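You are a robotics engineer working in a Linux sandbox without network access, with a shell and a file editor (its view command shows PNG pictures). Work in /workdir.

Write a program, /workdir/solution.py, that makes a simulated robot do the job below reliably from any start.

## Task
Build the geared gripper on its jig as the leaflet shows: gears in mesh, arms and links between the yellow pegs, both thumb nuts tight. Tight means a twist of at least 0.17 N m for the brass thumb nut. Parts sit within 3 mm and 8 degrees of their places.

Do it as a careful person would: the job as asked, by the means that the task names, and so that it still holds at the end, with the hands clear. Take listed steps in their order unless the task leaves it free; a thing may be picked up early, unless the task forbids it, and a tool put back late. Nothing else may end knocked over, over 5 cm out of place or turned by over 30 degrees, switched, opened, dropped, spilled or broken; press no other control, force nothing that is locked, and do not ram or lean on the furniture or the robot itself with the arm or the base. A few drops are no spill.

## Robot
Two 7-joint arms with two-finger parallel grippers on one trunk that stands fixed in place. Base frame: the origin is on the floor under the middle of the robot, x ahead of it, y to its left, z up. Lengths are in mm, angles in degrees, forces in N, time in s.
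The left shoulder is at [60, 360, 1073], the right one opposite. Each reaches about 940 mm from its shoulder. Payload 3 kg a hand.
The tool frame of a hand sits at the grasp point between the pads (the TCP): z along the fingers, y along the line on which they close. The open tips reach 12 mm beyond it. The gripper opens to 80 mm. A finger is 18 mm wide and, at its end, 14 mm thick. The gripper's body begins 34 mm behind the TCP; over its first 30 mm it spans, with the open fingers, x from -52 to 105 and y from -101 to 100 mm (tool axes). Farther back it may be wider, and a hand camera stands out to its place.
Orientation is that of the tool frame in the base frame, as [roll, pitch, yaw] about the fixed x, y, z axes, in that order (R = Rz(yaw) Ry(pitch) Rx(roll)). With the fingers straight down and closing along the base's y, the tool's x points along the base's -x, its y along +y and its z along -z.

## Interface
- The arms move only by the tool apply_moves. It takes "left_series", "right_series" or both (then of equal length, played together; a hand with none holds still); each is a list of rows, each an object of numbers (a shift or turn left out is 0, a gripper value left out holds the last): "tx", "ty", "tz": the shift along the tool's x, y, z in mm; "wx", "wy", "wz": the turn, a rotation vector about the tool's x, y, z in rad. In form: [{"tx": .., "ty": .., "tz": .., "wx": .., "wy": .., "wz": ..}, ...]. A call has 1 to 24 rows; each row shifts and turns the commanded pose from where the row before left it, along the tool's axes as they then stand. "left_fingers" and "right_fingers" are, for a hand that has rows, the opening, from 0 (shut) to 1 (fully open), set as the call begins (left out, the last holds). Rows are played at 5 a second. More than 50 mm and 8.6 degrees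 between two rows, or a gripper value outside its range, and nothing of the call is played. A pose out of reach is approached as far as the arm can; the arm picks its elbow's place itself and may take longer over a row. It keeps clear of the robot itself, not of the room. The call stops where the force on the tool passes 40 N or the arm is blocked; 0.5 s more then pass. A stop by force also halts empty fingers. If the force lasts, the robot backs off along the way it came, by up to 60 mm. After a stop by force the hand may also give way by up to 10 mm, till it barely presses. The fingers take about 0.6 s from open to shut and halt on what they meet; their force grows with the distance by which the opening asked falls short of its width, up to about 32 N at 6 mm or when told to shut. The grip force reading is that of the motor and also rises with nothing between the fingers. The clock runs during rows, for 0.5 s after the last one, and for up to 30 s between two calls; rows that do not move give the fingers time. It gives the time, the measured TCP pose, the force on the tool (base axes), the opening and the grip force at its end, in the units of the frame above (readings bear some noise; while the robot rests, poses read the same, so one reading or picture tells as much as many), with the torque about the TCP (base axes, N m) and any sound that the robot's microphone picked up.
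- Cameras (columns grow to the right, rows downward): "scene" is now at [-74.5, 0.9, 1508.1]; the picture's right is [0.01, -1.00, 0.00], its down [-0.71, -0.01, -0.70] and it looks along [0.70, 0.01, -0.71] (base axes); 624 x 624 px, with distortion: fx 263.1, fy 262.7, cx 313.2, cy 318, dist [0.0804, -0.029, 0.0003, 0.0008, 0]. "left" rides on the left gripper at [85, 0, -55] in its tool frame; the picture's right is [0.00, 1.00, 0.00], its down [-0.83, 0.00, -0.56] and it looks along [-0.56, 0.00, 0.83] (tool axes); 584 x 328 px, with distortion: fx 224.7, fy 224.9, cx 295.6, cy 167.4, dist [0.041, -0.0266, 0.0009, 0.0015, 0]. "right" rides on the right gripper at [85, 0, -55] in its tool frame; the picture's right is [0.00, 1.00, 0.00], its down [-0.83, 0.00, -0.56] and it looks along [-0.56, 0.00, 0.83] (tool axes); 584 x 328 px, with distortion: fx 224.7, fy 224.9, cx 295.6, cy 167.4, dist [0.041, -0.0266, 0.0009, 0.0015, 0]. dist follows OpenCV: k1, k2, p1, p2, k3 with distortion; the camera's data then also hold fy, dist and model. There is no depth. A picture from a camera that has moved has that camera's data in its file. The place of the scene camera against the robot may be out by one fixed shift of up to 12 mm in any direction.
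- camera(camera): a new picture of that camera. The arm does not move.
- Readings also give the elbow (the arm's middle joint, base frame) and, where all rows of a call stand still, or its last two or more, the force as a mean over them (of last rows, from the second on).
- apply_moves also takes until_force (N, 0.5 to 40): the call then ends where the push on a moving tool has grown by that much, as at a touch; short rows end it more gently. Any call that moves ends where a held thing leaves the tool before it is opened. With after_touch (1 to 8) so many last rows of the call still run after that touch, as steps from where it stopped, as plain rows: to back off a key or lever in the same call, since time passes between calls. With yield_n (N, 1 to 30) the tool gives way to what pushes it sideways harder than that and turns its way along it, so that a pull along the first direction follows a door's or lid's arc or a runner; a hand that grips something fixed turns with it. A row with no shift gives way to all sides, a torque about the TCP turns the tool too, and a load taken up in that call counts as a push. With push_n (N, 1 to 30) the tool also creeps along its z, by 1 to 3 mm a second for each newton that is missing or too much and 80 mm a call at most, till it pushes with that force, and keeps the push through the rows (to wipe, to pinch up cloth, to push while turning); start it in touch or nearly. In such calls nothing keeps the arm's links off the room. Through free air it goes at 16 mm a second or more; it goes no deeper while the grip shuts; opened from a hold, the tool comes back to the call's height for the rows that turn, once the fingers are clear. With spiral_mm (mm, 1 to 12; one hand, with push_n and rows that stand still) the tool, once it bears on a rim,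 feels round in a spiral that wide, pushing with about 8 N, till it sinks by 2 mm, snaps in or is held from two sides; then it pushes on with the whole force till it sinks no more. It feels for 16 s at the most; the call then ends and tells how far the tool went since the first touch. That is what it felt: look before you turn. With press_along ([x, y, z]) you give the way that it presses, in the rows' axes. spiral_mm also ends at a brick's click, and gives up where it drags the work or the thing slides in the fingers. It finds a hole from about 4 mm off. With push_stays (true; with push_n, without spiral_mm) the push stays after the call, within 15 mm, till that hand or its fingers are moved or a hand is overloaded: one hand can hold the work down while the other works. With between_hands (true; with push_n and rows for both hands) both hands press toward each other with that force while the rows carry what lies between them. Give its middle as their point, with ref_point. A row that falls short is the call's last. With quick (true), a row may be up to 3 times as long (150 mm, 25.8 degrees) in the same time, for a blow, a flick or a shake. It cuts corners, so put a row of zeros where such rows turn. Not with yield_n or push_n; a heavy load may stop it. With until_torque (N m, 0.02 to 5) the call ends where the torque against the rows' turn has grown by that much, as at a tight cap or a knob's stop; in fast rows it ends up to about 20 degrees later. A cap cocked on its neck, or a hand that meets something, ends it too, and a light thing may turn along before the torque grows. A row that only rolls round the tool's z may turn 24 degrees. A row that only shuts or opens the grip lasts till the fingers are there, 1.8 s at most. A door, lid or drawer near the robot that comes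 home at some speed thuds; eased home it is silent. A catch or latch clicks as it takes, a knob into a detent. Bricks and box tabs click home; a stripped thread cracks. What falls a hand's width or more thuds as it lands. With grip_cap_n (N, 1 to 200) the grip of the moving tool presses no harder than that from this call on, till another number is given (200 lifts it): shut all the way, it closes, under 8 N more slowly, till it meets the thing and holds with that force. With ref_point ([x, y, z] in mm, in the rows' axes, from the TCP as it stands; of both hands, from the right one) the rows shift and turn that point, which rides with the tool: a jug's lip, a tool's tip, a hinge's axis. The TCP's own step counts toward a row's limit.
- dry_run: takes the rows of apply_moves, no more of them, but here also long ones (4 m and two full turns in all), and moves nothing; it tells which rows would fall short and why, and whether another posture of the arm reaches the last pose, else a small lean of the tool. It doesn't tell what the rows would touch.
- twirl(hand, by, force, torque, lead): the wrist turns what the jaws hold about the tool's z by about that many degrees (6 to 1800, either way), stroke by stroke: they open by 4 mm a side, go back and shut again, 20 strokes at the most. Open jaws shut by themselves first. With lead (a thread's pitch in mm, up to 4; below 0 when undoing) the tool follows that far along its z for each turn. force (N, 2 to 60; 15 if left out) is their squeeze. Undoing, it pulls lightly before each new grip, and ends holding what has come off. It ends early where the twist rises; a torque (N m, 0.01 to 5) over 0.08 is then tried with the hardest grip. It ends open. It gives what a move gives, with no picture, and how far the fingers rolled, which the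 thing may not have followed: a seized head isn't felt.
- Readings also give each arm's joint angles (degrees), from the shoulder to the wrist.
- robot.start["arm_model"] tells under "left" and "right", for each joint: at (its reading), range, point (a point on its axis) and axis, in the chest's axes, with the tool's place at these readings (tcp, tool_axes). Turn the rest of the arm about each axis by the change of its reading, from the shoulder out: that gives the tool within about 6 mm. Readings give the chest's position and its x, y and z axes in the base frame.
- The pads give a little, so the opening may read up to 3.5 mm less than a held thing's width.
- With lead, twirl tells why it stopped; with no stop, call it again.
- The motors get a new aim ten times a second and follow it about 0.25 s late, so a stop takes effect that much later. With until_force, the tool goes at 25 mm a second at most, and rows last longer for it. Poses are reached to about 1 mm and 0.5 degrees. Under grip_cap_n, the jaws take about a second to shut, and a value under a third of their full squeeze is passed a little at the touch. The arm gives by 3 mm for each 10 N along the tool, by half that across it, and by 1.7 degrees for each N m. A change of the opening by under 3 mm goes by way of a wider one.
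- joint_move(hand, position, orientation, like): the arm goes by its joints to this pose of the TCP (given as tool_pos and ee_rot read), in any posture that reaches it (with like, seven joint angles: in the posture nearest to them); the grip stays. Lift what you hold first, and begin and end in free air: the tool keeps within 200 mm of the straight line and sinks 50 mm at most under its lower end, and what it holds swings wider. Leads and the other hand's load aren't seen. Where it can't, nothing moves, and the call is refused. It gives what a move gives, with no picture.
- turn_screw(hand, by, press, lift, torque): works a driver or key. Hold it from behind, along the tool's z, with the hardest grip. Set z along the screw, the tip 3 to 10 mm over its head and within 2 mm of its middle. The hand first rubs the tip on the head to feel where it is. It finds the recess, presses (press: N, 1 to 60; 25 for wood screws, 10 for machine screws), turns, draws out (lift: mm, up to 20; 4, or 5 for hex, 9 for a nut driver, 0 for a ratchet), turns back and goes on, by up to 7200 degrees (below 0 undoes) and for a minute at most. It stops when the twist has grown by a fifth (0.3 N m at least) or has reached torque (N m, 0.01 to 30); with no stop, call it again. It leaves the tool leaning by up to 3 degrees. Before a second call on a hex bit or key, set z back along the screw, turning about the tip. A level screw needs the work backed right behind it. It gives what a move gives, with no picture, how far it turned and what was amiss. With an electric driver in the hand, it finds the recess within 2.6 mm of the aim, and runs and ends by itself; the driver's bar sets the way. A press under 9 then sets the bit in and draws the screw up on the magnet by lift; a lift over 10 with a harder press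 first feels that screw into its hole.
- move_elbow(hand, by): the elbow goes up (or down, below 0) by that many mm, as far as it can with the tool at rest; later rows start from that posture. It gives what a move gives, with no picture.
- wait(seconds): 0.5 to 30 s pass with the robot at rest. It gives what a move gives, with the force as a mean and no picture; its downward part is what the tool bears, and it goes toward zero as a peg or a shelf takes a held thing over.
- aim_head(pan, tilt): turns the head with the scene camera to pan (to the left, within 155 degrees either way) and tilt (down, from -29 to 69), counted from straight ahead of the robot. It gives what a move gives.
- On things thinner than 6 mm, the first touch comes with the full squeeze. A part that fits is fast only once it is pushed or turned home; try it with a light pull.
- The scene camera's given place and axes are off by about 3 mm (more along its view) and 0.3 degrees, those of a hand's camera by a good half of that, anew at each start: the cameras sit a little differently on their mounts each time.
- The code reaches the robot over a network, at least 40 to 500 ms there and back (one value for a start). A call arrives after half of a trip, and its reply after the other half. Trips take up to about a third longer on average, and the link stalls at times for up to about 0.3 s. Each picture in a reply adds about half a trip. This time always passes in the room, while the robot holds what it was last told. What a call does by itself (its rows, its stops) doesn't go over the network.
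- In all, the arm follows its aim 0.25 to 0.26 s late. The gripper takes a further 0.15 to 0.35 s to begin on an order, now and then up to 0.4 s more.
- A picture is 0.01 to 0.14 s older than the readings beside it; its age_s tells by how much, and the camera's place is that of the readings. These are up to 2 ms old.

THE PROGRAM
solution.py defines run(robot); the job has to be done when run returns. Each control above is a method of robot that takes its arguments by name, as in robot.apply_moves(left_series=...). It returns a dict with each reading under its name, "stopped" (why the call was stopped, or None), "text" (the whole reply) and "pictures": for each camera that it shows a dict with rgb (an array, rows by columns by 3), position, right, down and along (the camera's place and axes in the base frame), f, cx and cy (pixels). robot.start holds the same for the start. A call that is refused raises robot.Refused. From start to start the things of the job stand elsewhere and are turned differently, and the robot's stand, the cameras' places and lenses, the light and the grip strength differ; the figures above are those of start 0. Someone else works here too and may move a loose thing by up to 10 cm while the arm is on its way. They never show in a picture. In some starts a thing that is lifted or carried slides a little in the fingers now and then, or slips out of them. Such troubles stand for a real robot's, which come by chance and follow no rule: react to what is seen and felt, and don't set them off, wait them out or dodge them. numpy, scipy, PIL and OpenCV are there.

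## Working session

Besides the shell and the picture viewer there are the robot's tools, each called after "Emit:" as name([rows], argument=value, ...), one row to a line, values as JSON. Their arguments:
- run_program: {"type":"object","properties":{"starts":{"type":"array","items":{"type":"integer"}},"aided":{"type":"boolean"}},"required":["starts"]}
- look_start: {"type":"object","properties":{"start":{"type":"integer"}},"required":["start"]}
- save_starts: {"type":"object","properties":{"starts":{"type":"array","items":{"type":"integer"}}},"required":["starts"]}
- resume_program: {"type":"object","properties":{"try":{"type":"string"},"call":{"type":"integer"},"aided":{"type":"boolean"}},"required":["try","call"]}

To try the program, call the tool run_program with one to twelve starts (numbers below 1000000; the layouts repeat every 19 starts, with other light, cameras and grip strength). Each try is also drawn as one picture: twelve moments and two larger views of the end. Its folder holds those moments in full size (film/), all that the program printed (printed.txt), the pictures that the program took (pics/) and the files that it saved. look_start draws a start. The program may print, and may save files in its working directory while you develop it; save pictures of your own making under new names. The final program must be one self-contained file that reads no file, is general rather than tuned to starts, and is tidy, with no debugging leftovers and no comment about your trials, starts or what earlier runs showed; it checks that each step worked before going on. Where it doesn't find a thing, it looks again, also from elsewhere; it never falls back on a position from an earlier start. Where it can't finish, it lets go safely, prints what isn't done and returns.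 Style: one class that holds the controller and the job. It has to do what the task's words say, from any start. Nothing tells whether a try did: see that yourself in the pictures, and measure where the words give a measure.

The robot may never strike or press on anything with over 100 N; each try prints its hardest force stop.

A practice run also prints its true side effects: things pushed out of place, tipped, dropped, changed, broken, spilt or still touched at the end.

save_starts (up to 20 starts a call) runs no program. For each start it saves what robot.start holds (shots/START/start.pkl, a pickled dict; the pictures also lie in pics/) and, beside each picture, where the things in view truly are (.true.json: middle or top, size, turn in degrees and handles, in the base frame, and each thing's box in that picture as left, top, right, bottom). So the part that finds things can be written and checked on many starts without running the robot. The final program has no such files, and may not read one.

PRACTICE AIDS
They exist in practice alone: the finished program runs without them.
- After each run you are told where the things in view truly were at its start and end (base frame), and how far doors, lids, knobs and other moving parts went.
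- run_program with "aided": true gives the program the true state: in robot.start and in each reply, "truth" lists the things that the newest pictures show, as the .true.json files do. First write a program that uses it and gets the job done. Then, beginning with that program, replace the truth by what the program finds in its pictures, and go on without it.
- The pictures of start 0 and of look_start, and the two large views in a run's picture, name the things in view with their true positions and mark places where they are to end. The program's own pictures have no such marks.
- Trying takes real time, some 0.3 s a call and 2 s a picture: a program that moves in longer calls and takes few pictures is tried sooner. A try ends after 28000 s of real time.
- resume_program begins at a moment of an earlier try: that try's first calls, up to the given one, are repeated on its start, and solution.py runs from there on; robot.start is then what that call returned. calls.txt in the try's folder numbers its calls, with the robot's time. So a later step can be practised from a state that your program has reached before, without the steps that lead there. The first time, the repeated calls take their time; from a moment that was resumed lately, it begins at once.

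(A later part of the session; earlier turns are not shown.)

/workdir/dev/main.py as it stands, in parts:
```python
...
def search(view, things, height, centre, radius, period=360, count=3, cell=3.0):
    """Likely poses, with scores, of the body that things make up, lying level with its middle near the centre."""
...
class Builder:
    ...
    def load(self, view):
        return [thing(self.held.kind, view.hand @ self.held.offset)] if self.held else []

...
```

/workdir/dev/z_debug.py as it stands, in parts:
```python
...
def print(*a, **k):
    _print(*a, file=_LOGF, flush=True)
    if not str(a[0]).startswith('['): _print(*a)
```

```bash
cd /workdir; for s in 28 24; do grep "\] X" runs/027_start$s/log.txt | cut -c1-250; grep -A12 "\] X time\|\] X [a-z]*:" runs/027_start$s/log.txt | grep -v "left_\|right_" | head -5; done
```

```text
[  98.5 #55] X stroke nut yaw -88.0 z 787.0 hand 166.5 grip 20.8 w 23.5 jig [([667.0, 40.0, 762.0], -90.0, 0)]
[ 118.4 #64] X stroke nut yaw 11.0 z 786.0 hand 166.0 grip 21.1 w 24.3 jig [([667.0, 40.0, 762.0], -90.0, 0)]
[ 137.7 #73] X stroke nut yaw 111.0 z 786.0 hand 166.2 grip 21.6 w 24.3 jig [([667.0, 40.0, 762.0], -90.0, 0)]
[ 158.6 #82] X stroke nut yaw -149.0 z 785.0 hand 166.2 grip 21.0 w 23.7 jig [([667.0, 40.0, 762.0], -90.0, 0)]
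[ 180.4 #91] X stroke nut yaw -50.0 z 784.0 hand 166.4 grip 21.2 w 24.5 jig [([667.0, 40.0, 762.0], -90.0, 0)]
[ 201.9 #100] X stroke nut yaw 60.0 z 784.0 hand 165.9 grip 21.3 w 23.8 jig [([667.0, 40.0, 762.0], -90.0, 0)]
[ 222.9 #109] X stroke nut yaw 158.0 z 783.0 hand 166.6 grip 21.2 w 24.0 jig [([667.0, 40.0, 762.0], -90.0, 0)]
[ 244.7 #118] X stroke nut yaw -102.0 z 782.0 hand 166.5 grip 21.5 w 24.1 jig [([667.0, 40.0, 762.0], -90.0, 0)]
[ 257.8 #126] X stroke nut yaw -169.0 z 782.0 hand -3.1 grip 21.0 w 24.1 jig [([667.0, 40.0, 762.0], -90.0, 0)]
[ 265.6 #133] X regripped nut yaw -169.0 z 782.0 hand 66.6 grip 20.8 w 24.3 jig [([667.0, 40.0, 762.0], -90.0, 0)]
[ 271.4 #139] X step [ 0.06 -0.06 -0.03 -0.05 -0.04] nut yaw -169.0 z 782.0 hand 62.9 grip 21.2 w 23.9 jig [([667.0, 40.0, 762.0], -90.0, 0)]
[ 277.2 #145] X step [-0.02 -0.06 -0.07 -0.08 -0.11] nut yaw -169.0 z 782.0 hand 59.2 grip 21.1 w 23.8 jig [([667.0, 40.0, 762.0], -90.0, 0)]
[ 283.0 #151] X step [0.06 0.1  0.08 0.08 0.07] nut yaw -170.0 z 782.0 hand 56.1 grip 21.4 w 23.8 jig [([667.0, 40.0, 762.0], -90.0, 0)]
[ 288.8 #157] X step [0.1  0.13 0.1  0.1  0.07] nut yaw -172.0 z 782.0 hand 52.8 grip 21.2 w 23.8 jig [([667.0, 40.0, 762.0], -90.0, 0)]
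[ 294.6 #163] X step [0.14 0.1  0.11 0.11 0.1 ] nut yaw -175.0 z 782.0 hand 49.2 grip 21.0 w 23.8 jig [([667.0, 40.0, 762.0], -90.0, 0)]
[ 300.3 #169] X step [0.11 0.1  0.12 0.08 0.09] nut yaw -178.0 z 782.0 hand 45.7 grip 21.8 w 23.8 jig [([667.0, 40.0, 762.0], -90.0, 0)]
[ 306.1 #175] X step [0.13 0.15 0.11 0.09 0.09] nut yaw 179.0 z 782.0 hand 42.4 grip 20.7 w 23.8 jig [([667.0, 40.0, 762.0], -90.0, 0)]
[ 312.0 #181] X step [0.22 0.15 0.16 0.17 0.13] nut yaw 177.0 z 782.0 hand 39.0 grip 20.8 w 23.8 jig [([667.0, 40.0, 762.0], -90.0, 0)]
[ 317.9 #187] X step [0.21 0.09 0.11 0.1  0.14] nut yaw 173.0 z 782.0 hand 35.4 grip 20.7 w 23.8 jig [([667.0, 40.0, 762.0], -90.0, 0)]
[ 323.7 #193] X step [0.23 0.2  0.14 0.17 0.17] nut yaw 171.0 z 782.0 hand 31.9 grip 21.1 w 23.9 jig [([667.0, 40.0, 762.0], -90.0, 0)]
[ 329.5 #199] X step [0.11 0.18 0.18 0.14 0.14] nut yaw 171.0 z 782.0 hand 28.4 grip 21.3 w 24.1 jig [([667.0, 40.0, 762.0], -90.0, 0)]
[ 335.4 #205] X step [0.15 0.17 0.14 0.15 0.14] nut yaw 171.0 z 782.0 hand 24.8 grip 20.9 w 24.3 jig [([667.0, 40.0, 762.0], -90.0, 0)]
[ 342.4 #212] X regripped nut yaw 172.0 z 782.0 hand 66.5 grip 21.1 w 23.8 jig [([667.0, 40.0, 762.0], -90.0, 0)]
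[ 343.9 #214] X until 0.15 stopped True T 0.05 nut yaw 171.0 z 782.0 hand 65.5 grip 21.3 w 23.8 jig [([667.0, 40.0, 762.0], -90.0, 0)]
[ 346.8 #216] X until 0.2 stopped False T 0.2 nut yaw 171.0 z 782.0 hand 30.5 grip 21.2 w 23.8 jig [([667.0, 40.0, 762.0], -90.0, 0)]
[ 349.1 #218] X until 0.2 stopped False T 0.14 nut yaw 171.0 z 782.0 hand -4.8 grip 21.2 w 24.5 jig [([667.0, 40.0, 762.0], -90.0, 0)]
[ 351.9 #220] X until 0.25 stopped False T 0.1 nut yaw 171.0 z 782.0 hand -39.6 grip 21.0 w 24.5 jig [([667.0, 40.0, 762.0], -90.0, 0)]
[ 354.7 #222] X until 0.25 stopped False T 0.05 nut yaw 172.0 z 782.0 hand -74.8 grip 21.1 w 24.2 jig [([667.0, 40.0, 762.0], -90.0, 0)]
[ 357.4 #224] X until 0.3 stopped False T 0.0 nut yaw 172.0 z 782.0 hand -109.9 grip 21.1 w 24.1 jig [([667.0, 40.0, 762.0], -90.0, 0)]
[ 366.0 #231] X regripped nut yaw 172.0 z 782.0 hand 66.6 grip 21.5 w 23.8 jig [([667.0, 40.0, 762.0], -90.0, 0)]
[ 375.6 #232] X time_s: 375.6
[ 375.6 #233] X twirl nut yaw 172.0 z 782.0 hand -23.4 grip 0.1 w 38.0 jig [([667.0, 40.0, 762.0], -90.0, 0)]
[ 375.6 #232] X time_s: 375.6
[ 100.0 #55] X stroke nut yaw -94.0 z 787.0 hand 163.2 grip 38.1 w 23.6 jig [([667.0, -10.0, 762.0], -90.0, 0)]
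[ 120.7 #64] X stroke nut yaw 6.0 z 786.0 hand 163.1 grip 38.1 w 24.0 jig [([666.0, -10.0, 762.0], -90.0, 0)]
[ 141.1 #73] X stroke nut yaw 106.0 z 786.0 hand 163.2 grip 38.0 w 24.1 jig [([667.0, -10.0, 762.0], -90.0, 0)]
[ 161.6 #82] X stroke nut yaw -153.0 z 785.0 hand 163.1 grip 38.0 w 23.4 jig [([667.0, -10.0, 762.0], -90.0, 0)]
[ 184.5 #91] X stroke nut yaw -54.0 z 784.0 hand 162.8 grip 38.1 w 23.7 jig [([667.0, -10.0, 762.0], -90.0, 0)]
[ 206.5 #100] X stroke nut yaw 47.0 z 784.0 hand 162.9 grip 38.1 w 24.0 jig [([667.0, -10.0, 762.0], -90.0, 0)]
[ 227.2 #109] X stroke nut yaw 147.0 z 783.0 hand 162.8 grip 38.1 w 23.5 jig [([667.0, -10.0, 762.0], -90.0, 0)]
[ 246.9 #118] X stroke nut yaw -114.0 z 782.0 hand 162.7 grip 37.8 w 23.6 jig [([667.0, -10.0, 762.0], -90.0, 0)]
[ 260.2 #126] X stroke nut yaw -177.0 z 782.0 hand 0.2 grip 38.5 w 24.1 jig [([667.0, -10.0, 762.0], -90.0, 0)]
[ 268.2 #133] X regripped nut yaw -177.0 z 782.0 hand 63.1 grip 38.3 w 24.0 jig [([667.0, -10.0, 762.0], -90.0, 0)]
[ 274.2 #139] X step [ 0.17  0.05 -0.01 -0.01  0.01] nut yaw 180.0 z 782.0 hand 59.4 grip 37.8 w 24.0 jig [([667.0, -10.0, 762.0], -90.0, 0)]
[ 280.1 #145] X step [ 0.1   0.04 -0.01 -0.02  0.  ] nut yaw 177.0 z 782.0 hand 55.9 grip 38.2 w 24.0 jig [([667.0, -10.0, 762.0], -90.0, 0)]
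[ 286.2 #151] X step [ 0.21  0.13  0.09  0.03 -0.03] nut yaw 174.0 z 782.0 hand 52.5 grip 38.0 w 24.0 jig [([667.0, -10.0, 762.0], -90.0, 0)]
[ 292.3 #157] X step [0.18 0.15 0.18 0.13 0.11] nut yaw 172.0 z 782.0 hand 49.1 grip 38.1 w 23.7 jig [([667.0, -10.0, 762.0], -90.0, 0)]
[ 298.3 #163] X step [0.1  0.08 0.09 0.1  0.09] nut yaw 172.0 z 782.0 hand 45.8 grip 38.2 w 23.6 jig [([667.0, -10.0, 762.0], -90.0, 0)]
[ 304.3 #169] X step [ 0.07  0.06  0.01  0.   -0.04] nut yaw 172.0 z 782.0 hand 41.9 grip 38.0 w 23.5 jig [([667.0, -10.0, 762.0], -90.0, 0)]
[ 310.3 #175] X step [0.12 0.09 0.08 0.08 0.05] nut yaw 172.0 z 782.0 hand 38.6 grip 38.1 w 23.5 jig [([667.0, -10.0, 762.0], -90.0, 0)]
[ 316.2 #181] X step [0.19 0.16 0.17 0.14 0.17] nut yaw 170.0 z 782.0 hand 35.1 grip 38.0 w 23.3 jig [([667.0, -10.0, 762.0], -90.0, 0)]
[ 322.3 #187] X step [0.23 0.14 0.2  0.24 0.15] nut yaw 167.0 z 782.0 hand 31.8 grip 37.7 w 23.3 jig [([667.0, -10.0, 762.0], -90.0, 0)]
[ 328.2 #193] X step [0.27 0.24 0.28 0.27 0.21] nut yaw 164.0 z 782.0 hand 28.4 grip 37.7 w 23.3 jig [([667.0, -10.0, 762.0], -90.0, 0)]
[ 334.3 #199] X step [0.37 0.37 0.29 0.32 0.23] nut yaw 164.0 z 782.0 hand 24.7 grip 38.1 w 23.6 jig [([667.0, -10.0, 762.0], -90.0, 0)]
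[ 340.2 #205] X step [0.34 0.31 0.28 0.35 0.22] nut yaw 164.0 z 782.0 hand 21.4 grip 38.2 w 23.3 jig [([667.0, -10.0, 762.0], -90.0, 0)]
[ 347.7 #212] X regripped nut yaw 164.0 z 782.0 hand 62.9 grip 38.4 w 23.6 jig [([667.0, -10.0, 762.0], -90.0, 0)]
[ 349.3 #214] X until 0.15 stopped True T -0.08 nut yaw 166.0 z 782.0 hand 60.3 grip 38.6 w 23.2 jig [([667.0, -10.0, 762.0], -90.0, 0)]
[ 350.8 #216] X until 0.2 stopped True T -0.11 nut yaw 165.0 z 782.0 hand 58.6 grip 38.0 w 23.2 jig [([667.0, -10.0, 762.0], -90.0, 0)]
[ 352.4 #218] X until 0.2 stopped True T 0.03 nut yaw 164.0 z 782.0 hand 57.0 grip 37.4 w 23.3 jig [([667.0, -10.0, 762.0], -90.0, 0)]
[ 353.9 #220] X until 0.25 stopped True T 0.02 nut yaw 164.0 z 782.0 hand 56.7 grip 37.5 w 23.3 jig [([667.0, -10.0, 762.0], -90.0, 0)]
[ 355.5 #222] X until 0.25 stopped True T 0.02 nut yaw 164.0 z 782.0 hand 56.2 grip 37.8 w 23.3 jig [([667.0, -10.0, 762.0], -90.0, 0)]
[ 356.9 #224] X until 0.3 stopped True T 0.01 nut yaw 164.0 z 782.0 hand 55.3 grip 37.6 w 23.3 jig [([667.0, -10.0, 762.0], -90.0, 0)]
[ 363.9 #231] X regripped nut yaw 164.0 z 782.0 hand 63.0 grip 38.7 w 23.6 jig [([667.0, -10.0, 762.0], -90.0, 0)]
[ 377.0 #232] X time_s: 377.0
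[ 377.0 #233] X twirl nut yaw 165.0 z 782.0 hand 57.3 grip 0.1 w 37.1 jig [([667.0, -10.0, 762.0], -90.0, 0)]
[ 377.0 #232] X time_s: 377.0
```

```bash
cd /workdir; cat > dev/t7.py <<'EOF'
import re,sys
fin={19:(-154,None),20:(-136,-65),22:(-139,-158),24:(149,8),25:(116,106),26:(-161,126),27:(22,-89),28:(150,140)}
for s,ys in fin.items():
    out=[];h=None;k=0
    for l in open(f'/workdir/runs/026_start{s}/log.txt'):
        if m:=re.search(r"joints \w+ (\[.*?\])",l): h=eval(m[1])[3]
        if m:=re.search(r"over (front|rear) nut",l):
            y=ys[m[1]=='rear']
            if y is not None: out.append(f"{m[1]} start heading {h:.1f} final {y} -> {(y-h)%30:.1f}")
    print(s,out)
EOF
python dev/t7.py; grep -E "joints|over " runs/027_start28/log.txt | grep -B1 over | cut -c1-100;  grep -E "joints|over " runs/027_start24/log.txt | grep -B1 over | cut -c1-100; python - <<'EOF'
import pickle
for s in (28,24):
    D=pickle.load(open(f'/workdir/runs/027_start{s}/dbg.pkl','rb'))
    for x in D['shots']:
        if x['held']: print(s,x['n'],[t for t in x['truth'] if t['name']=='brass thumb nut'])
EOF
```

```text
19 ['front start heading 62.1 final -154 -> 23.9']
20 ['front start heading 66.4 final -136 -> 7.6', 'rear start heading 64.7 final -65 -> 20.3']
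22 ['front start heading 61.7 final -139 -> 9.3', 'rear start heading 60.4 final -158 -> 21.6']
24 ['front start heading 62.8 final 149 -> 26.2', 'rear start heading 61.2 final 8 -> 6.8']
25 ['front start heading 62.7 final 116 -> 23.3', 'rear start heading 61.3 final 106 -> 14.7']
26 ['front start heading 64.9 final -161 -> 14.1', 'rear start heading 63.5 final 126 -> 2.5']
27 ['front start heading 62.9 final 22 -> 19.1', 'rear start heading 61.3 final -89 -> 29.7']
28 ['front start heading 66.3 final 150 -> 23.7', 'rear start heading 65.1 final 140 -> 14.9']
[  77.6 #44]    joints left [652.02, 39.6, 818.53, 66.5] [38.7, 41.5, -11.5, 97.5, 11.3, 42.1, 88.1]
[  84.1 #50] over front nut err [ 0.03 -0.3 ] lift 6.2 open 31.0
[  78.4 #44]    joints left [654.2, -9.78, 818.6, 63.0] [40.6, 45.4, -10.5, 90.1, 10.8, 45.3, 88.6] 
[  85.4 #50] over front nut err [-0.31  0.24] lift 6.2 open 31.0
28 42 [{'name': 'brass thumb nut', 'centre': [707.0, 272.0, 747.0], 'size': [25.0, 25.0, 15.0], 'yaw': 100.0, 'tilt': 0, 'foot_top_z': [740.0, 755.0]}, {'name': 'brass thumb nut', 'centre': [749.0, 322.0, 747.0], 'size': [25.0, 25.0, 15.0], 'yaw': -158.0, 'tilt': 0, 'foot_top_z': [740.0, 755.0]}]
28 45 [{'name': 'brass thumb nut', 'centre': [652.0, 40.0, 807.0], 'size': [25.0, 25.0, 15.0], 'yaw': 172.0, 'tilt': 0, 'foot_top_z': [800.0, 815.0]}, {'name': 'brass thumb nut', 'centre': [749.0, 322.0, 747.0], 'size': [25.0, 25.0, 15.0], 'yaw': -158.0, 'tilt': 0, 'foot_top_z': [740.0, 755.0]}]
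24 42 [{'name': 'brass thumb nut', 'centre': [629.0, 271.0, 748.0], 'size': [25.0, 25.0, 15.0], 'yaw': 95.0, 'tilt': 0, 'foot_top_z': [740.0, 755.0]}, {'name': 'brass thumb nut', 'centre': [839.0, 243.0, 747.0], 'size': [25.0, 25.0, 15.0], 'yaw': -106.0, 'tilt': 0, 'foot_top_z': [740.0, 755.0]}]
24 45 [{'name': 'brass thumb nut', 'centre': [654.0, -10.0, 807.0], 'size': [25.0, 25.0, 15.0], 'yaw': 164.0, 'tilt': 0, 'foot_top_z': [799.0, 814.0]}, {'name': 'brass thumb nut', 'centre': [839.0, 243.0, 747.0], 'size': [25.0, 25.0, 15.0], 'yaw': -106.0, 'tilt': 0, 'foot_top_z': [740.0, 755.0]}]
```

```bash
cd /workdir; cat > dev/t7.py <<'EOF'
import re,sys,numpy as np
fin={19:(-154,None),20:(-136,-65),22:(-139,-158),24:(149,8),25:(116,106),26:(-161,126),27:(22,-89),28:(150,140)}
ini={19:[(752,198,-175),(789,147,169)],20:[(686,283,177),(746,268,-153)],22:[(736,128,140),(727,72,159)],24:[(629,271,95),(839,243,-106)],25:[(695,234,90),(765,245,152)],26:[(757,226,169),(833,235,175)],27:[(704,215,16),(764,255,-179)],28:[(707,272,100),(749,322,-158)]}
for s,ys in fin.items():
    out=[];h=None;N=[list(x) for x in ini[s]];cur=None;note=''
    for l in open(f'/workdir/runs/026_start{s}/log.txt'):
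        if m:=re.search(r"joints \w+ (\[.*?\])",l): h=eval(m[1])[3]
        if m:=re.search(r"plan \w+ nut nut .* at (\[.*?\])",l): at=eval(m[1])
        if 'drag nut' in l: note+='(dragged)'
        if 'held nut' in l: cur=min(N,key=lambda n:np.hypot(n[0]-at[0],n[1]-at[1])); rel=cur[2]-at[3]
        if cur and (m:=re.search(r"release (\[.*?\])",l)): p=eval(m[1]); cur[:]=p[0],p[1],rel+p[3]; cur=None; note+='(via)'
        if m:=re.search(r"over (front|rear) nut",l):
            y=ys[m[1]=='rear']
            if y is not None: out.append(f"{m[1]} {note} short of six turns by {(y-rel-h+180)%360-180:.1f}")
            cur[0]=0; cur=None; note=''
    print(s,out)
EOF
python dev/t7.py
```

```text
19 ['front  short of six turns by -25.8']
20 ['front  short of six turns by -22.7', 'rear (via) short of six turns by -26.2']
22 ['front  short of six turns by -19.4', 'rear  short of six turns by -24.0']
24 ['front  short of six turns by -24.2', 'rear (dragged) short of six turns by -17.4']
25 ['front  short of six turns by -21.7', 'rear (via) short of six turns by -23.9']
26 ['front  short of six turns by -21.4', 'rear (via) short of six turns by -32.5']
27 ['front  short of six turns by -63.7', 'rear (via) short of six turns by -29.9']
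28 ['front  short of six turns by -19.7', 'rear (via) short of six turns by -37.9']
```

```bash
cd /workdir; grep -E "plan|over |turn |held" runs/027_start28/log.txt | cut -c1-150 | head -14; echo; grep -E "plan .*nut|over .*nut|turn |held nut|joints" runs/026_start28/log.txt | awk '/plan front nut/{f=1} f' | cut -c1-150 | head -20; grep -B3 -A25 "X twirl" runs/027_start28/log.txt | head -5; grep -A30 "X time_s" runs/027_start28/log.txt | grep -v "^left_\|^right_" | cut -c1-400| head; grep -A30 "X time_s" runs/027_start24/log.txt | grep -v "^left_\|^right_" | cut -c1-400| head
```

```text
[  54.6 #32] plan front nut nut left grasp [0.0, 0.0, 19.5, 0.0, 0.0, 0.0] at [706.54, 271.17, 759.23, -5.45, 0.0, 0.0] cost 1.0 open 37.0 direct
[  61.4 #35] plan front nut nut left grasp [0.0, 0.0, 19.5, 0.0, 0.0, 0.0] at [706.96, 271.24, 759.23, -5.14, 0.0, 0.0] cost 0.0 open 37.0 direct
[  72.1 #42] held nut 23.6 [-0.9, -0.13, -18.91, 0.0, 0.16, 0.12] ref [-0.83, -0.13, -18.92, 0.0, -0.2, 0.12]
[  84.1 #50] over front nut err [ 0.03 -0.3 ] lift 6.2 open 31.0
[  98.5 #54] turn 0.72 z 798.7 F [-2.7 -1.3  0.8] T [-0.01 -0.03  0.01]
[ 118.4 #63] turn 1.45 z 793.5 F [3.4 2.  0.4] T [ 0.01  0.   -0.02]
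[ 137.7 #72] turn 2.17 z 793.2 F [-3.3 -1.  -0.8] T [-0.07  0.02  0.02]
[ 158.6 #81] turn 2.89 z 793.2 F [ 3.2 -0.9 -2.3] T [-0.01 -0.01 -0.01]
[ 180.4 #90] turn 3.61 z 793.0 F [ 0.8  0.8 -1.8] T [ 0.   -0.04 -0.04]
[ 201.9 #99] turn 4.34 z 793.7 F [-3.2  3.2  0. ] T [-0.02 -0.02  0.06]
[ 222.9 #108] turn 5.06 z 793.7 F [-4.   0.9 -0.2] T [-0.02  0.03  0.01]
[ 244.7 #117] turn 5.78 z 793.3 F [ 0.9 -0.9 -2.7] T [ 0.01  0.01 -0.08]
[ 257.8 #125] turn 5.98 z 793.7 F [ 0.7  0.9 -0.7] T [-0.01 -0.01 -0.08]
[ 267.0 #134] turn 5.99 z 793.9 F [-0.5 -0.4  0.7] T [ 0.01 -0.01  0.06]

[ 587.7 #336] plan front nut nut left grasp [0.0, 0.0, 19.5, 0.0, 0.0, 0.0] at [706.63, 270.88, 759.03, -1.43, 0.0, 0.0] cost 1.0 open 37.0 direct
[ 591.9 #337]    joints left [707.32, 270.7, 814.23, -1.5] [17.4, 39.0, -10.4, 102.6, 10.7, 39.4, -0.4] elbow [313.0, 297.0, 1266.0]
[ 591.9 #338] plan front nut nut left grasp [0.0, 0.0, 19.5, 0.0, 0.0, 0.0] at [706.65, 271.38, 759.03, -3.39, 0.0, 0.0] cost 0.1 open 37.0 direct
[ 602.8 #345] held nut 23.7 [-0.77, -0.09, -19.06, 0.0, -0.01, -0.07] ref [-0.68, -0.09, -19.07, 0.0, -0.47, -0.07]
[ 608.8 #347]    joints left [652.12, 39.2, 818.23, 66.3] [47.1, 43.4, -21.1, 96.8, 20.8, 43.7, 82.3] elbow [269.0, 181.0, 1249.0]
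[ 615.4 #353] over front nut err [0.1  0.03] lift 6.2 open 31.0
[ 630.0 #357] turn 0.72 z 798.5 F [-3.7 -0.4  3.5] T [0.01 0.01 0.04]
[ 651.3 #365] turn 1.45 z 792.9 F [ 1.4 -1.1 -0.3] T [-0.01  0.    0.03]
[ 672.1 #373] turn 2.17 z 793.4 F [ 0.9 -0.4  0.3] T [-0.04 -0.02 -0.06]
[ 693.6 #381] turn 2.89 z 793.5 F [-0.6 -0.4  0.1] T [ 0.02 -0.05 -0.02]
[ 714.6 #389] turn 3.61 z 792.4 F [-0.8 -0.3 -2.8] T [-0.03 -0.01 -0.01]
[ 735.7 #397] turn 4.34 z 792.9 F [-0.2 -0.3  1.1] T [-0.06  0.    0.03]
[ 757.7 #405] turn 5.06 z 793.5 F [-0.1  0.1 -3.1] T [-0.02 -0.03 -0.03]
[ 781.0 #413] turn 5.78 z 792.9 F [ 0.8 -0.2 -2.7] T [ 0.02  0.01 -0.02]
[ 797.7 #420] turn 6.04 z 793.5 F [-0.3 -0.6  0.5] T [ 0.05 -0.02 -0.01]
[ 798.7 #421] turn 6.05 z 793.5 F [ 0.2  0.4 -0.6] T [0.05 0.   0.06]
[ 799.6 #422] turn 6.06 z 793.5 F [ 0.5 -0.7 -1.1] T [ 0.02 -0.01  0.11]
[ 800.6 #423] turn 6.07 z 793.5 F [-0.9  0.7  0. ] T [0.09 0.03 0.11]
[ 801.5 #424] turn 6.08 z 793.5 F [-0.2 -0.9  0.6] T [ 0.06 -0.04  0.14]
[ 802.5 #425] turn 6.09 z 793.5 F [-0.5 -0.5  0.4] T [ 0.02 -0.07  0.15]
right_gripper_width: 79.9
right_gripper_force: 0.0
right_joint angles: [-0.5, -25.8, 
[ 375.6 #233] X twirl nut yaw 172.0 z 782.0 hand -23.4 grip 0.1 w 38.0 jig [([667.0, 40.0, 762.0], -90.0, 0)]
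[ 378.8 #235] cpu 22.825682809
[ 375.6 #232] X time_s: 375.6
[ 375.6 #233] X twirl nut yaw 172.0 z 782.0 hand -23.4 grip 0.1 w 38.0 jig [([667.0, 40.0, 762.0], -90.0, 0)]
[ 378.8 #235] cpu 22.825682809
[ 377.0 #232] X time_s: 377.0
[ 377.0 #233] X twirl nut yaw 165.0 z 782.0 hand 57.3 grip 0.1 w 37.1 jig [([667.0, -10.0, 762.0], -90.0, 0)]
[ 380.2 #235] cpu 26.733658682
```

```bash
cd /workdir; awk '/verified right link/{f=1} /verified left jaw/{f=0} f' runs/026_start27/log.txt | grep -v "fit \|joints\|parked" | cut -c1-230 | head -75
```

```text
[ 286.4 #189] verified right link [0.35, -0.14, 0.0, 0.01, 0.0, 0.0]
[ 286.4 #189] plan left jaw left jaw right grasp [27.65, -9.01, 15.36, -18.05, 10.0, 0.0] at [723.93, -186.63, 755.11, 146.73, 10.0, -0.0] cost 9.8 open 21.2 direct
[ 292.4 #192]    reply None ['left hand out of reach, approached as far as the arm can: row 1'] [421.2, 469.1, 1005.0] F [0.2, 0.5, -0.7] T [-0.02, 0.02, 0.01]
[ 299.7 #195] scan right cover(715,123,17) nut(703,216,4) nut(763,256,-2) right jaw(662,-263,18) left jaw*(716,-180,165)
[ 299.7 #195] plan left jaw left jaw right grasp [72.0, -27.7, 22.0, 180.0, 0.0, 0.0] at [686.58, -156.7, 761.75, -15.16, 0.0, 0.0] cost 1.0 open 25.0 VIA TABLE
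[ 309.9 #200] scan right cover(715,123,17) nut(703,216,4) nut(763,256,-2) right jaw(661,-262,18) left jaw*(715,-179,165)
[ 309.9 #200] plan left jaw left jaw right grasp [27.65, -9.01, 15.36, -18.05, 10.0, 0.0] at [723.67, -186.05, 755.11, 146.66, 10.0, -0.0] cost 9.3 open 21.2 direct
[ 319.5 #205] scan right cover(715,123,17) nut(703,216,4) nut(763,256,-2) right jaw(662,-263,18) left jaw*(716,-179,165)
[ 319.5 #205] plan left jaw left jaw right grasp [72.0, -27.7, 22.0, 180.0, 0.0, 0.0] at [686.5, -156.58, 761.75, -15.13, 0.0, 0.0] cost 1.0 open 25.0 VIA TABLE
[ 329.9 #210] scan right cover(715,123,17) nut(703,216,4) nut(763,256,-2) right jaw(662,-262,18) left jaw*(715,-179,165)
[ 329.9 #210] plan left jaw left jaw right grasp [27.65, -9.01, 15.36, -18.05, 10.0, 0.0] at [723.79, -186.09, 755.11, 146.64, 10.0, 0.0] cost 9.3 open 21.2 direct
[ 340.4 #215] scan right cover(715,123,17) nut(703,216,4) nut(763,256,-2) right jaw(662,-263,18) left jaw*(716,-179,165)
[ 340.4 #215] plan left jaw left jaw right grasp [72.0, -27.7, 22.0, 180.0, 0.0, 0.0] at [686.36, -156.61, 761.75, -15.15, 0.0, 0.0] cost 1.0 open 25.0 VIA TABLE
[ 350.4 #220] scan right cover(715,123,17) nut(703,216,4) nut(763,256,-2) right jaw(661,-262,18) left jaw*(715,-179,165)
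[ 350.4 #220] plan left jaw left jaw right grasp [27.65, -9.01, 15.36, -18.05, 10.0, 0.0] at [723.69, -186.22, 755.11, 146.66, 10.0, 0.0] cost 9.3 open 21.2 direct
[ 360.5 #225] scan right cover(715,123,17) nut(703,216,4) nut(763,256,-2) right jaw(662,-263,18) left jaw*(716,-179,165)
[ 360.5 #225] plan left jaw left jaw right grasp [72.0, -27.7, 22.0, 180.0, 0.0, 0.0] at [686.56, -156.55, 761.75, -15.12, 0.0, 0.0] cost 1.0 open 25.0 VIA TABLE
[ 370.8 #230] scan right cover(715,123,17) nut(703,216,4) nut(763,256,-2) right jaw(662,-262,18) left jaw*(715,-179,165)
[ 370.8 #230] plan left jaw left jaw right grasp [27.65, -9.01, 15.36, -18.05, 10.0, 0.0] at [723.76, -186.23, 755.11, 146.67, 10.0, 0.0] cost 9.3 open 21.2 direct
[ 381.2 #235] scan right cover(715,123,17) nut(703,216,4) nut(763,256,-2) right jaw(662,-263,18) left jaw*(716,-180,165)
the left jaw does not stay in sight
[ 381.2 #235] RECOVER
[ 381.2 #235] release [723.42, -185.73, 810.23, 146.6, 10.2, -0.1] F [ 0.9  0.1 -0.2] w 79.9
[ 386.2 #239] scan right cover(715,123,17) nut(703,216,4) nut(763,256,-2) right jaw(662,-263,18) left jaw(716,-180,165)
[ 386.2 #239] plan left jaw left jaw right grasp [72.0, -27.7, 22.0, 180.0, 0.0, 0.0] at [686.53, -156.72, 761.75, -15.13, 0.0, 0.0] cost 1.0 open 25.0 VIA TABLE
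[ 394.4 #243] scan right cover(715,123,17) nut(703,216,4) nut(763,256,-2) right jaw(661,-262,18) left jaw*(715,-179,165)
[ 394.4 #243] plan left jaw left jaw right grasp [27.65, -9.01, 15.36, -18.05, 10.0, 0.0] at [723.48, -186.2, 755.11, 146.69, 10.0, 0.0] cost 9.3 open 21.2 direct
[ 404.2 #248] scan right cover(715,123,17) nut(703,216,4) nut(763,256,-2) right jaw(662,-263,18) left jaw*(716,-180,165)
[ 404.2 #248] plan left jaw left jaw right grasp [72.0, -27.7, 22.0, 180.0, 0.0, 0.0] at [686.5, -156.86, 761.75, -15.12, 0.0, 0.0] cost 1.0 open 25.0 VIA TABLE
[ 414.5 #253] scan right cover(715,123,17) nut(703,216,4) nut(763,256,-2) right jaw(661,-262,18) left jaw*(715,-179,165)
[ 414.5 #253] plan left jaw left jaw right grasp [27.65, -9.01, 15.36, -18.05, 10.0, 0.0] at [723.58, -186.13, 755.11, 146.64, 10.0, 0.0] cost 9.3 open 21.2 direct
[ 424.6 #258] scan right cover(715,123,17) nut(703,216,4) nut(763,256,-2) right jaw(662,-263,18) left jaw*(716,-179,165)
[ 424.6 #258] plan left jaw left jaw right grasp [72.0, -27.7, 22.0, 180.0, 0.0, 0.0] at [686.69, -156.56, 761.75, -15.13, 0.0, 0.0] cost 1.0 open 25.0 VIA TABLE
[ 435.0 #263] scan right cover(715,123,17) nut(703,216,4) nut(763,256,-2) right jaw(661,-262,18) left jaw*(715,-179,165)
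[ 435.0 #263] plan left jaw left jaw right grasp [27.65, -9.01, 15.36, -18.05, 10.0, 0.0] at [723.45, -186.17, 755.11, 146.66, 10.0, 0.0] cost 9.3 open 21.2 direct
[ 444.9 #268] scan right cover(715,123,17) nut(703,216,4) nut(763,256,-2) right jaw(662,-263,18) left jaw*(716,-180,165)
[ 444.9 #268] plan left jaw left jaw right grasp [72.0, -27.7, 22.0, 180.0, 0.0, 0.0] at [686.53, -156.65, 761.75, -15.12, 0.0, 0.0] cost 1.0 open 25.0 VIA TABLE
[ 455.5 #273] scan right cover(715,123,17) nut(703,216,4) nut(763,256,-2) right jaw(661,-262,18) left jaw*(715,-179,165)
[ 455.5 #273] plan left jaw left jaw right grasp [27.65, -9.01, 15.36, -18.05, 10.0, 0.0] at [723.74, -185.97, 755.11, 146.66, 10.0, 0.0] cost 9.3 open 21.2 direct
[ 465.5 #278] scan right cover(715,123,17) nut(703,216,4) nut(763,256,-2) right jaw(662,-263,18) left jaw*(716,-180,165)
[ 465.5 #278] plan left jaw left jaw right grasp [72.0, -27.7, 22.0, 180.0, 0.0, 0.0] at [686.47, -156.63, 761.75, -15.15, 0.0, 0.0] cost 1.0 open 25.0 VIA TABLE
[ 475.8 #283] scan right cover(715,123,17) nut(703,216,4) nut(763,256,-2) right jaw(661,-262,18) left jaw*(715,-179,165)
the left jaw does not stay in sight
[ 475.8 #283] RECOVER
[ 475.8 #283] release [686.42, -156.13, 817.43, -15.2, 0.0, 0.0] F [ 0.2  1.1 -0.3] w 79.9
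[ 480.5 #287] scan right cover(715,123,17) nut(703,216,4) nut(763,256,-2) right jaw(661,-262,18) left jaw(715,-179,165)
[ 480.5 #287] plan left jaw left jaw right grasp [27.65, -9.01, 15.36, -18.05, 10.0, 0.0] at [723.71, -186.08, 755.11, 146.64, 10.0, 0.0] cost 6.3 open 27.2 direct
[ 487.1 #290] scan right cover(715,123,17) nut(703,216,4) nut(763,256,-2) right jaw(662,-263,18) left jaw*(716,-180,165)
[ 487.1 #290] plan left jaw left jaw right grasp [27.65, -9.01, 15.36, -18.05, 10.0, 0.0] at [724.48, -186.36, 755.11, 146.8, 10.0, -0.0] cost 6.3 open 23.2 direct
[ 497.9 #297] held left jaw 13.7 [-25.56, -0.25, -19.73, 18.48, -9.4, -3.18] ref [-25.54, -0.25, -19.73, 18.49, -9.48, -3.21]
the left jaw slipped out of the fingers
[ 500.5 #299] RECOVER
[ 500.5 #299] release [684.72, -187.03, 807.43, 146.6, 10.1, 0.0] F [-0.6 -0.1  0.3] w 0.0
[ 503.8 #302] HUNT left jaw [676.0, -180.0, 796.0]
[ 517.1 #310] HUNTED left jaw [732.94, -214.38, 748.39, 124.47, 20.62, -88.34] [ 707. -183.  748.] []
[ 537.7 #312] grip right left jaw grasp [68.59, -36.18, 25.75, 68.0, -45.0, 0.0] at [668.9, -164.7, 758.78, -147.45, 43.43, -1.88] open 37.0
[ 544.6 #318] held left jaw 24.1 [-12.42, 77.05, -23.56, -74.06, 15.11, -42.87] ref [-13.27, 77.05, -23.13, -74.92, 15.97, -46.07]
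[ 544.6 #318] put down
[ 553.1 #321] scan right cover(715,123,17) nut(703,216,4) nut(763,256,-2) right jaw(662,-263,18)
[ 561.7 #324] release [633.92, -166.03, 769.03, 68.6, -35.0, -0.3] F [ 1.  -0.2 -0.6] w 24.1
[ 564.3 #326] plan left jaw left jaw right grasp [16.88, -5.5, 14.5, -18.05, 0.0, 0.0] at [580.47, -140.14, 754.25, -18.07, 0.0, 0.0] cost 1.0 open 27.2 direct
[ 568.6 #329] scan right cover(715,123,17) nut(703,216,4) nut(763,256,-2) right jaw(662,-263,18) left jaw*(602,-148,-0)
[ 568.6 #329] plan left jaw left jaw right grasp [16.88, -5.5, 14.5, -18.05, 0.0, 0.0] at [580.87, -139.67, 754.25, -18.24, 0.0, 0.0] cost 0.0 open 27.2 direct
[ 579.5 #336] held left jaw 13.8 [-17.85, -0.25, -13.62, 18.4, -0.02, -0.02] ref [-17.83, -0.25, -13.68, 18.4, -0.24, -0.09]
[ 584.0 #339] hold same [-17.85, -0.25, -13.62, 18.4, -0.02, -0.02] []
[ 589.8 #344] over left jaw err [ 0.07 -0.26] lift 0.0 open 27.2
[ 596.7 #346] release [684.62, 31.57, 779.33, -17.9, -0.1, 0.1] F [-0.3  0.7  1.7] w 13.8
[ 600.7 #350] inspected ['left gear arm', 'right gear arm', 'left link', 'right link', 'left jaw']
```

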